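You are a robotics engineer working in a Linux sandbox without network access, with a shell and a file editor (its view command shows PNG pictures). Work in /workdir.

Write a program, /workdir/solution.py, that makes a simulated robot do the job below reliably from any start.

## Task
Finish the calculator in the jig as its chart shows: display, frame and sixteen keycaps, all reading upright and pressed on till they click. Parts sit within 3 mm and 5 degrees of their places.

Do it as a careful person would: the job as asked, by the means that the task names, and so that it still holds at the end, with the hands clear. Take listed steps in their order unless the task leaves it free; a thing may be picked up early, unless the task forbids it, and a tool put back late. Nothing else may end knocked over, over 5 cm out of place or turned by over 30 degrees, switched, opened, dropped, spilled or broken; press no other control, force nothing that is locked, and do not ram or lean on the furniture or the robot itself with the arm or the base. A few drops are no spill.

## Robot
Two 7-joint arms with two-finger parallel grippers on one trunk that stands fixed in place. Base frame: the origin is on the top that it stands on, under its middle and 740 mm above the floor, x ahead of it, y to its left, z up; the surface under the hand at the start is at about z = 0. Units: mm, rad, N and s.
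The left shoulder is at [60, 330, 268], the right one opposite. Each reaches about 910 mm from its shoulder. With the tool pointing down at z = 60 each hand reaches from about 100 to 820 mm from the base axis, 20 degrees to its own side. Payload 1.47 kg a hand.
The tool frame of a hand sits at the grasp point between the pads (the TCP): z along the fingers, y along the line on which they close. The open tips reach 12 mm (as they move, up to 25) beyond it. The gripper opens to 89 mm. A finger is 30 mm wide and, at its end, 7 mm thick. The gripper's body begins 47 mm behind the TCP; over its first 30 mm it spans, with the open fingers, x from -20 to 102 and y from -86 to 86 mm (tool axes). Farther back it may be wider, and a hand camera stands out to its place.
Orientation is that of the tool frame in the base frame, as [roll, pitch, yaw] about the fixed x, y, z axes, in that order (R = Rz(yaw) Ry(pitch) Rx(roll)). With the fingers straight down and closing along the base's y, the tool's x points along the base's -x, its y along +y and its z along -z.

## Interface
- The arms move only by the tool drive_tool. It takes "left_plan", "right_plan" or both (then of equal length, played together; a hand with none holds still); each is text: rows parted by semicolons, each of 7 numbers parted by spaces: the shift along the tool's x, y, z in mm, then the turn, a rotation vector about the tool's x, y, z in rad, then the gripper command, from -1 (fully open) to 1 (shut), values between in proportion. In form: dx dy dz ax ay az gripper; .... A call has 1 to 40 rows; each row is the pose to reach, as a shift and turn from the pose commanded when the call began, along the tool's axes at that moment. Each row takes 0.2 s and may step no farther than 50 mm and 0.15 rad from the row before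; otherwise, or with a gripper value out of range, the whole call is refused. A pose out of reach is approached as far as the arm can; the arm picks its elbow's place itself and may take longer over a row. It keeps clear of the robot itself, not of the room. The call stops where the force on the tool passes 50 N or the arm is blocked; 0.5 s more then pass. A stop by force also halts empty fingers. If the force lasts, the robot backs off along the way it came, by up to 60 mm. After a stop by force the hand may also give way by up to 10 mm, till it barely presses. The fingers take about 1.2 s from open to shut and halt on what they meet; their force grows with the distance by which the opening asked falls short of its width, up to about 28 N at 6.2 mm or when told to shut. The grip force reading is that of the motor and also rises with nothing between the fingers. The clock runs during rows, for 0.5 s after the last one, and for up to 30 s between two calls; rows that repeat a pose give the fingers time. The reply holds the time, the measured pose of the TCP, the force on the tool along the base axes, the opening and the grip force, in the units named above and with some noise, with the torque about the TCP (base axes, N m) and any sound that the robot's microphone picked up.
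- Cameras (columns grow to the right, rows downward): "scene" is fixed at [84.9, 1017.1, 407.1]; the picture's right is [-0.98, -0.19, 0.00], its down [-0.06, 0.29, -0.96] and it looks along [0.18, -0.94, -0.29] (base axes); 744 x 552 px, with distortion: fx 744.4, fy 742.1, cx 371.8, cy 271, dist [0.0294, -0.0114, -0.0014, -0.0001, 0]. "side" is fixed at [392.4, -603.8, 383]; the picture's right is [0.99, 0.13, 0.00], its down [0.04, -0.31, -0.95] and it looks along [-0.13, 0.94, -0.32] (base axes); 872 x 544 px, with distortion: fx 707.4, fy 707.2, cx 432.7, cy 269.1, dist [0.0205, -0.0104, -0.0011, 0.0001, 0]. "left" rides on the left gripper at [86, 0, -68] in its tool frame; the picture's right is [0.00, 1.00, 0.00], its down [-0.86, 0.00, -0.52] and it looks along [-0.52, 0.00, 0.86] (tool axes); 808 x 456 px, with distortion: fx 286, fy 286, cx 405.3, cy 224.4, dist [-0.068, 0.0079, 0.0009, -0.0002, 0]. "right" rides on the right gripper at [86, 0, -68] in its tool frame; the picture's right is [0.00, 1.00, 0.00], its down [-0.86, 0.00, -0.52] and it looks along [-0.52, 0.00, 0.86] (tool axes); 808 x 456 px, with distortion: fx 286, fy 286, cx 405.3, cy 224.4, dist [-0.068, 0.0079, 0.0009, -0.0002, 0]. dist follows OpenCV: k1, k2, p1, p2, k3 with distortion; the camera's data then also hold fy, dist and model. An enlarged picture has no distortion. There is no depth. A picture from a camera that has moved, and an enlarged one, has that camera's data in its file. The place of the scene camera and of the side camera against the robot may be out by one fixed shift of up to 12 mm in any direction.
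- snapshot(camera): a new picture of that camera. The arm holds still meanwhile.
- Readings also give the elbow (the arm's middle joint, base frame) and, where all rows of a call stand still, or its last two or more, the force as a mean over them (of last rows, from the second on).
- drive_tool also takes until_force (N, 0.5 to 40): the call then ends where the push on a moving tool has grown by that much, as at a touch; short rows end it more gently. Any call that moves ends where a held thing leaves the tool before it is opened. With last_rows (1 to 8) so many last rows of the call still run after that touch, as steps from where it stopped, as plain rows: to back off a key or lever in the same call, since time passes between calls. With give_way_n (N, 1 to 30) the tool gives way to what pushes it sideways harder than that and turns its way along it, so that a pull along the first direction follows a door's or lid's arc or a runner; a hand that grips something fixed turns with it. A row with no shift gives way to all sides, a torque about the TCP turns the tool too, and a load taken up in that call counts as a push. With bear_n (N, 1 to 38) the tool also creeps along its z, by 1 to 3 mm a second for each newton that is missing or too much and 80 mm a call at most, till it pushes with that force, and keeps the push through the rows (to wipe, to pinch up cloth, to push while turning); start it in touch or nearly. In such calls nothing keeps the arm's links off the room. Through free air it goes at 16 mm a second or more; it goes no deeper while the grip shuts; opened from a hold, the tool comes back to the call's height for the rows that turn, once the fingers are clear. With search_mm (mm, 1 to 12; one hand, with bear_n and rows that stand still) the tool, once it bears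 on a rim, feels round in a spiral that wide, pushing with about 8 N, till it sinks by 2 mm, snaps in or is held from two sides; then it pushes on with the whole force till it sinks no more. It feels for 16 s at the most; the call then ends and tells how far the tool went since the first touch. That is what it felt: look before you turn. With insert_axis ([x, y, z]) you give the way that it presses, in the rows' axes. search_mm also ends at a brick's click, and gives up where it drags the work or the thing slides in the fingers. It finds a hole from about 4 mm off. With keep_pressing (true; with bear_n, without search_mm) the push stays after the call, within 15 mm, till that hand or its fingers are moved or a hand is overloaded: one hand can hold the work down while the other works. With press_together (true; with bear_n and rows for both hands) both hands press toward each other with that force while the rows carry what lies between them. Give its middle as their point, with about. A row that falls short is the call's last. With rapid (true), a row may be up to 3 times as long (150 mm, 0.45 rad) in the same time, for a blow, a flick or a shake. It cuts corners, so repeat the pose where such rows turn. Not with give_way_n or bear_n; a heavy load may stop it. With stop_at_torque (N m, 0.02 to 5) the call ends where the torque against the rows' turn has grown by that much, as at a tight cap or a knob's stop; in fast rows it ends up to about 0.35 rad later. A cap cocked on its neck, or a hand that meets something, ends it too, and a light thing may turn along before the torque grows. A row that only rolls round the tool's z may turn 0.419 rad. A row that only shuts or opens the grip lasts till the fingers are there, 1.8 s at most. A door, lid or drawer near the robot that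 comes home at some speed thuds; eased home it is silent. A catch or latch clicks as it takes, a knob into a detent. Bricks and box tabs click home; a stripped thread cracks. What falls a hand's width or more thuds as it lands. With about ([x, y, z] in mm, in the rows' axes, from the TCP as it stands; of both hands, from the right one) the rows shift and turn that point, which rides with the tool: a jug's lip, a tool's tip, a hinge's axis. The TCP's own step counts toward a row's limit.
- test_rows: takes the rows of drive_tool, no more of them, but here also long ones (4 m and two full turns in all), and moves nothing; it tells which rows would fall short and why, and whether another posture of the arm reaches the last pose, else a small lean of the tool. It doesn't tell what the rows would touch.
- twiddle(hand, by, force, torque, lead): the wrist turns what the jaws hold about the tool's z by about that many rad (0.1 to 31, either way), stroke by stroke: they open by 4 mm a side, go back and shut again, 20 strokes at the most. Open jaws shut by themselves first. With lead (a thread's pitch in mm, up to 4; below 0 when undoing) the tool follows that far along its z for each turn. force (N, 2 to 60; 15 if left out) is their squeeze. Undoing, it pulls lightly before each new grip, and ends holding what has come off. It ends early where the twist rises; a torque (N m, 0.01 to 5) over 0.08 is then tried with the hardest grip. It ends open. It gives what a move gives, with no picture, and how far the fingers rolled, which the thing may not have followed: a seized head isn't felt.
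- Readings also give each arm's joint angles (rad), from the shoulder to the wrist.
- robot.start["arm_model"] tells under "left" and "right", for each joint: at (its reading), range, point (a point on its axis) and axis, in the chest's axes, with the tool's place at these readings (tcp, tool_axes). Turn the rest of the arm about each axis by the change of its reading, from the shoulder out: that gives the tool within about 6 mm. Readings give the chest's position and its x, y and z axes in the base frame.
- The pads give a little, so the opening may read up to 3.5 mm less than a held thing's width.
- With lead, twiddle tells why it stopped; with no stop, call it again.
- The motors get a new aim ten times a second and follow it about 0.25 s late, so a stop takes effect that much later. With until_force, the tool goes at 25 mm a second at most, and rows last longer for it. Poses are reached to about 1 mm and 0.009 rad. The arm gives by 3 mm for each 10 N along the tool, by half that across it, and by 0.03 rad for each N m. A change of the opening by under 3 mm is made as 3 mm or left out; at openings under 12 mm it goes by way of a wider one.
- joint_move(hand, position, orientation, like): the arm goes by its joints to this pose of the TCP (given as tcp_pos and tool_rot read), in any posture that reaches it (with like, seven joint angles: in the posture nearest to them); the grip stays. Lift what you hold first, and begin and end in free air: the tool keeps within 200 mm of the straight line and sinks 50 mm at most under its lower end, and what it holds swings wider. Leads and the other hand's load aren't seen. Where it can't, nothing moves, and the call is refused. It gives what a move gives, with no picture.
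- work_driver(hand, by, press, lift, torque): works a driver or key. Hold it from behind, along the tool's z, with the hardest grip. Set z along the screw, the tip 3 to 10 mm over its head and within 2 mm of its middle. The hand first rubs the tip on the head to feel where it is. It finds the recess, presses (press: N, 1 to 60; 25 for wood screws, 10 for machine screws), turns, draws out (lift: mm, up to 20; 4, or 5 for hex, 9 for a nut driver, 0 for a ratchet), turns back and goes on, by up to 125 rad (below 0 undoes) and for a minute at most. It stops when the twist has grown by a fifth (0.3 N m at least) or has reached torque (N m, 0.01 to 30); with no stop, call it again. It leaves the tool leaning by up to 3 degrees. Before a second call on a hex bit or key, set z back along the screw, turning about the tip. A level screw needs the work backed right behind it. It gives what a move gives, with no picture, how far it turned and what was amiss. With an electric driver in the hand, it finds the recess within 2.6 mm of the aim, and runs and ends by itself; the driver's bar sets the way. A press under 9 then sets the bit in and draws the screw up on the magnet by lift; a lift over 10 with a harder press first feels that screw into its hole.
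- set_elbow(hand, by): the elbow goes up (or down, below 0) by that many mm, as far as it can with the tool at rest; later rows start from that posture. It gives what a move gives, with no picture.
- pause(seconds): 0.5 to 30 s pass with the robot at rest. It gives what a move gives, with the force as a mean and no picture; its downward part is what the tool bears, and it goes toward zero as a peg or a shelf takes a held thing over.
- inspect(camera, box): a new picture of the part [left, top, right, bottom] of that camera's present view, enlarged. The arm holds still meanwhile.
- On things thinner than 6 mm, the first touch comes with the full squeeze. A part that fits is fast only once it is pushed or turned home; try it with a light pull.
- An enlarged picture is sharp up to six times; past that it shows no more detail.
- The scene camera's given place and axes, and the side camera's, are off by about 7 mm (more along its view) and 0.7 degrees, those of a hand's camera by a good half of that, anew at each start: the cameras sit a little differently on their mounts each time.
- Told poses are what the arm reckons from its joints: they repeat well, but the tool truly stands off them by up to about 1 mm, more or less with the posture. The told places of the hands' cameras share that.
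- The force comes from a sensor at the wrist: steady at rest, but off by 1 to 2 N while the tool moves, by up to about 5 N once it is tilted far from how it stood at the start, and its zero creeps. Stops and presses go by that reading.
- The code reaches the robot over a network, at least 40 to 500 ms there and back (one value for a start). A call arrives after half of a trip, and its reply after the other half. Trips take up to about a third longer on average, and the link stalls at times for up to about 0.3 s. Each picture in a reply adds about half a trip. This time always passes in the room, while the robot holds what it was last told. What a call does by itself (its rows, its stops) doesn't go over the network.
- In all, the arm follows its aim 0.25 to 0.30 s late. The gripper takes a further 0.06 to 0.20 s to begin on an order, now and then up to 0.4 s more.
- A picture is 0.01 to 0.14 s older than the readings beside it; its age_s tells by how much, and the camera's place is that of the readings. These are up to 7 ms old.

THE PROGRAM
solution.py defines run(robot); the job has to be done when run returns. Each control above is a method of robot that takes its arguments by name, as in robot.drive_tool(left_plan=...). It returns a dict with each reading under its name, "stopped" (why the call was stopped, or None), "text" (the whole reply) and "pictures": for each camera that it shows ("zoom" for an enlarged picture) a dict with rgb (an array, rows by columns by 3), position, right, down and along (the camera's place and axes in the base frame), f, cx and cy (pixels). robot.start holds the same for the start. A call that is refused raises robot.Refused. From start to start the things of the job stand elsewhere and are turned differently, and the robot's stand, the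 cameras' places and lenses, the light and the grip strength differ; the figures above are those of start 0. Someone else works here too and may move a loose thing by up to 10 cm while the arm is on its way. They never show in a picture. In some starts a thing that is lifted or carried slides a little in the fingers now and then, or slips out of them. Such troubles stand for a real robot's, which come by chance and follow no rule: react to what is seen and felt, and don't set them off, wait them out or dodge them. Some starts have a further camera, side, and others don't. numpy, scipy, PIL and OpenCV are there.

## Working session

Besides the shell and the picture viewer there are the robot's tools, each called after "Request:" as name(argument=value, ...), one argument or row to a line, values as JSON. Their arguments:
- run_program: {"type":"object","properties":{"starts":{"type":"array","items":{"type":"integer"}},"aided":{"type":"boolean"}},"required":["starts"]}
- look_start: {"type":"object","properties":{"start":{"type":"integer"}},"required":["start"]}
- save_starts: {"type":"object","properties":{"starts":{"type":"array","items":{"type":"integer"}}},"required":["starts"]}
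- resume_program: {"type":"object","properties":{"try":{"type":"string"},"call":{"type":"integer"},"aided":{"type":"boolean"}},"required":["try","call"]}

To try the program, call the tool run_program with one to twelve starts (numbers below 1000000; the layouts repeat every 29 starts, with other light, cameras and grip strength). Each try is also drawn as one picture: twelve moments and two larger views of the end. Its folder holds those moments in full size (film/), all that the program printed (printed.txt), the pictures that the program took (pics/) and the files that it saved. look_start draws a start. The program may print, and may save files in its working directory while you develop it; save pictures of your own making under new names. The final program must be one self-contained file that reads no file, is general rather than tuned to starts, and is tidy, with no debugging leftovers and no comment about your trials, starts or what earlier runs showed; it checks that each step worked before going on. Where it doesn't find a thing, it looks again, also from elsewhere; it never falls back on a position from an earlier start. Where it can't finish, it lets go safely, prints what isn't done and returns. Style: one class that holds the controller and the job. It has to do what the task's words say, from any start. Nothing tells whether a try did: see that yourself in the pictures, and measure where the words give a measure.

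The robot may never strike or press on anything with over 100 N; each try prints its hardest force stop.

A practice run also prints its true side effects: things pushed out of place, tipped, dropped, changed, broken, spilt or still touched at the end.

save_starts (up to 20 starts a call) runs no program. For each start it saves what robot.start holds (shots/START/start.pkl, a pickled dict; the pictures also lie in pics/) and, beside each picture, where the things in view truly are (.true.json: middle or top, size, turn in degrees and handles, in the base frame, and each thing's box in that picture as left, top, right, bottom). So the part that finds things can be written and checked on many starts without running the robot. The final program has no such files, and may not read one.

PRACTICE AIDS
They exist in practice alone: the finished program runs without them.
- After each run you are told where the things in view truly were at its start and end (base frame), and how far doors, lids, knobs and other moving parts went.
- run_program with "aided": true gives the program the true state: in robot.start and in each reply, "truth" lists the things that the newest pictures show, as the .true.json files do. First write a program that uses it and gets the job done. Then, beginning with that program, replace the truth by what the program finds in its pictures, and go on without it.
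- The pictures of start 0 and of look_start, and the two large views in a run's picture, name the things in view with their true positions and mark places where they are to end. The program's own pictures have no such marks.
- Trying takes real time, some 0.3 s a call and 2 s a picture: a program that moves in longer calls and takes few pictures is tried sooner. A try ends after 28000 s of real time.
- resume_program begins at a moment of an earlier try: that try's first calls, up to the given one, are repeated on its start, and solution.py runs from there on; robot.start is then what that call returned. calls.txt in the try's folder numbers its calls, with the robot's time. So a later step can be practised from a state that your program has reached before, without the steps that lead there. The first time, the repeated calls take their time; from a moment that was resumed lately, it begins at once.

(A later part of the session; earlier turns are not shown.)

View /tmp/end41.png

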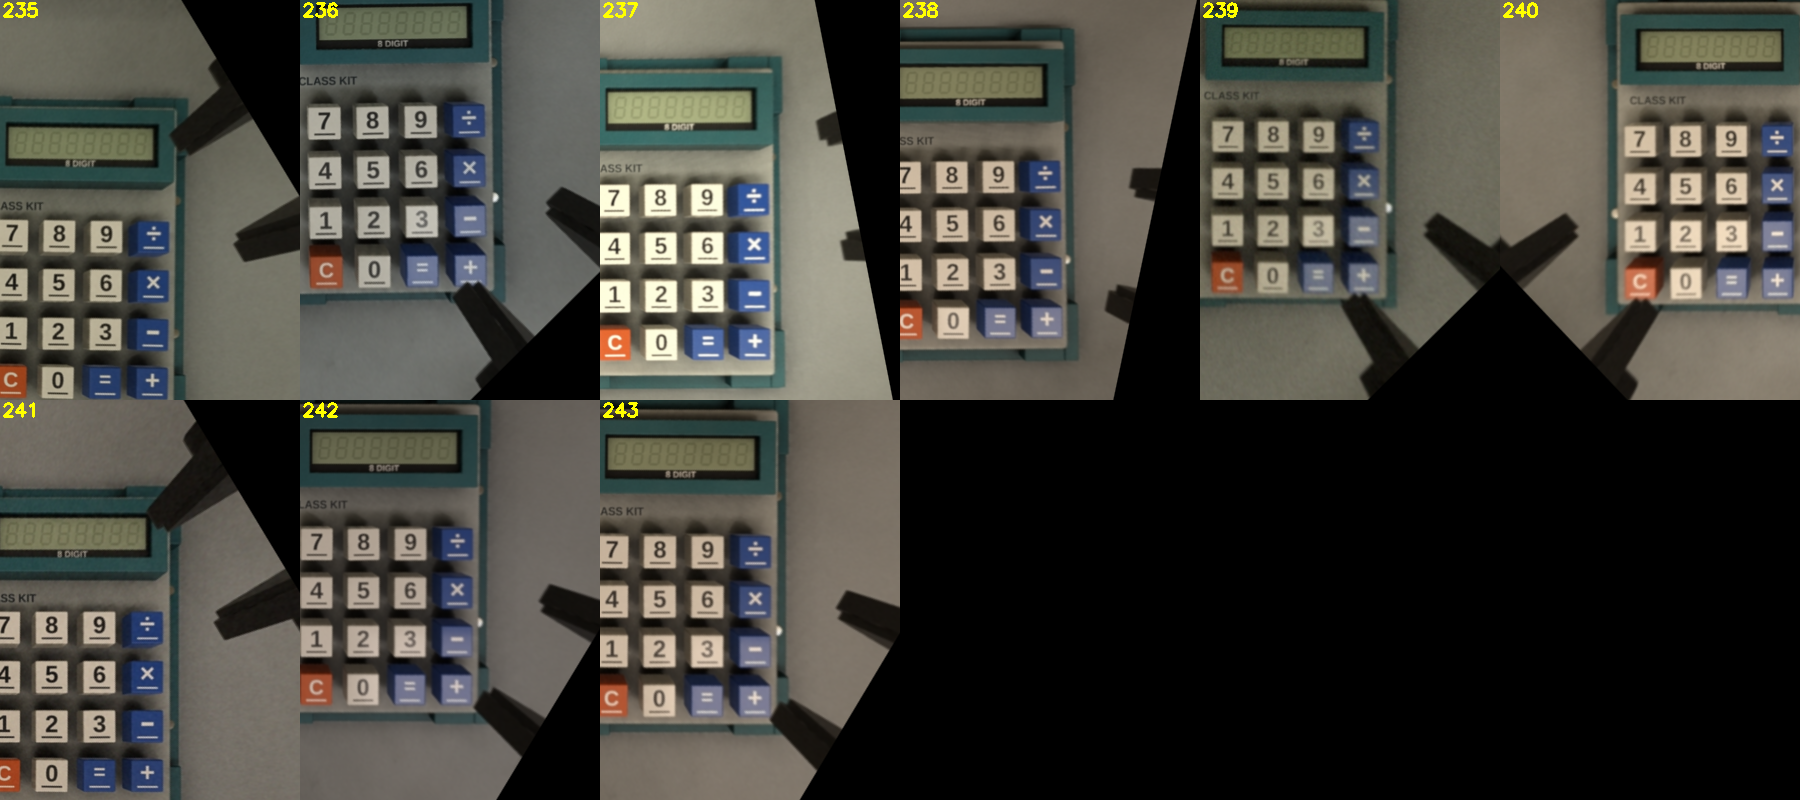

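View /tmp/end42.png

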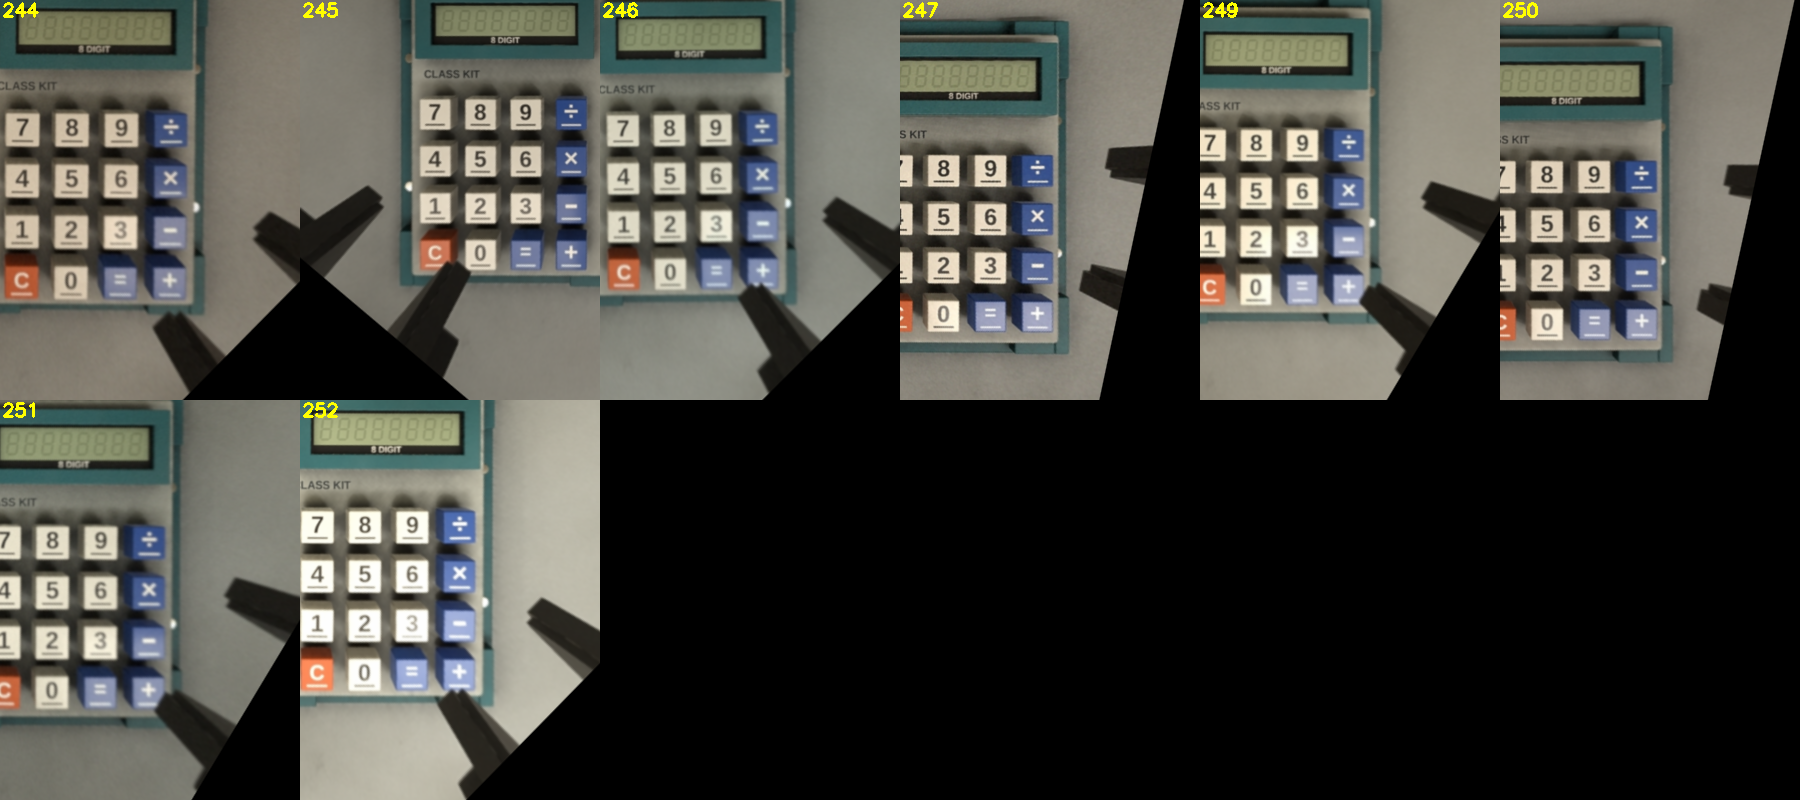

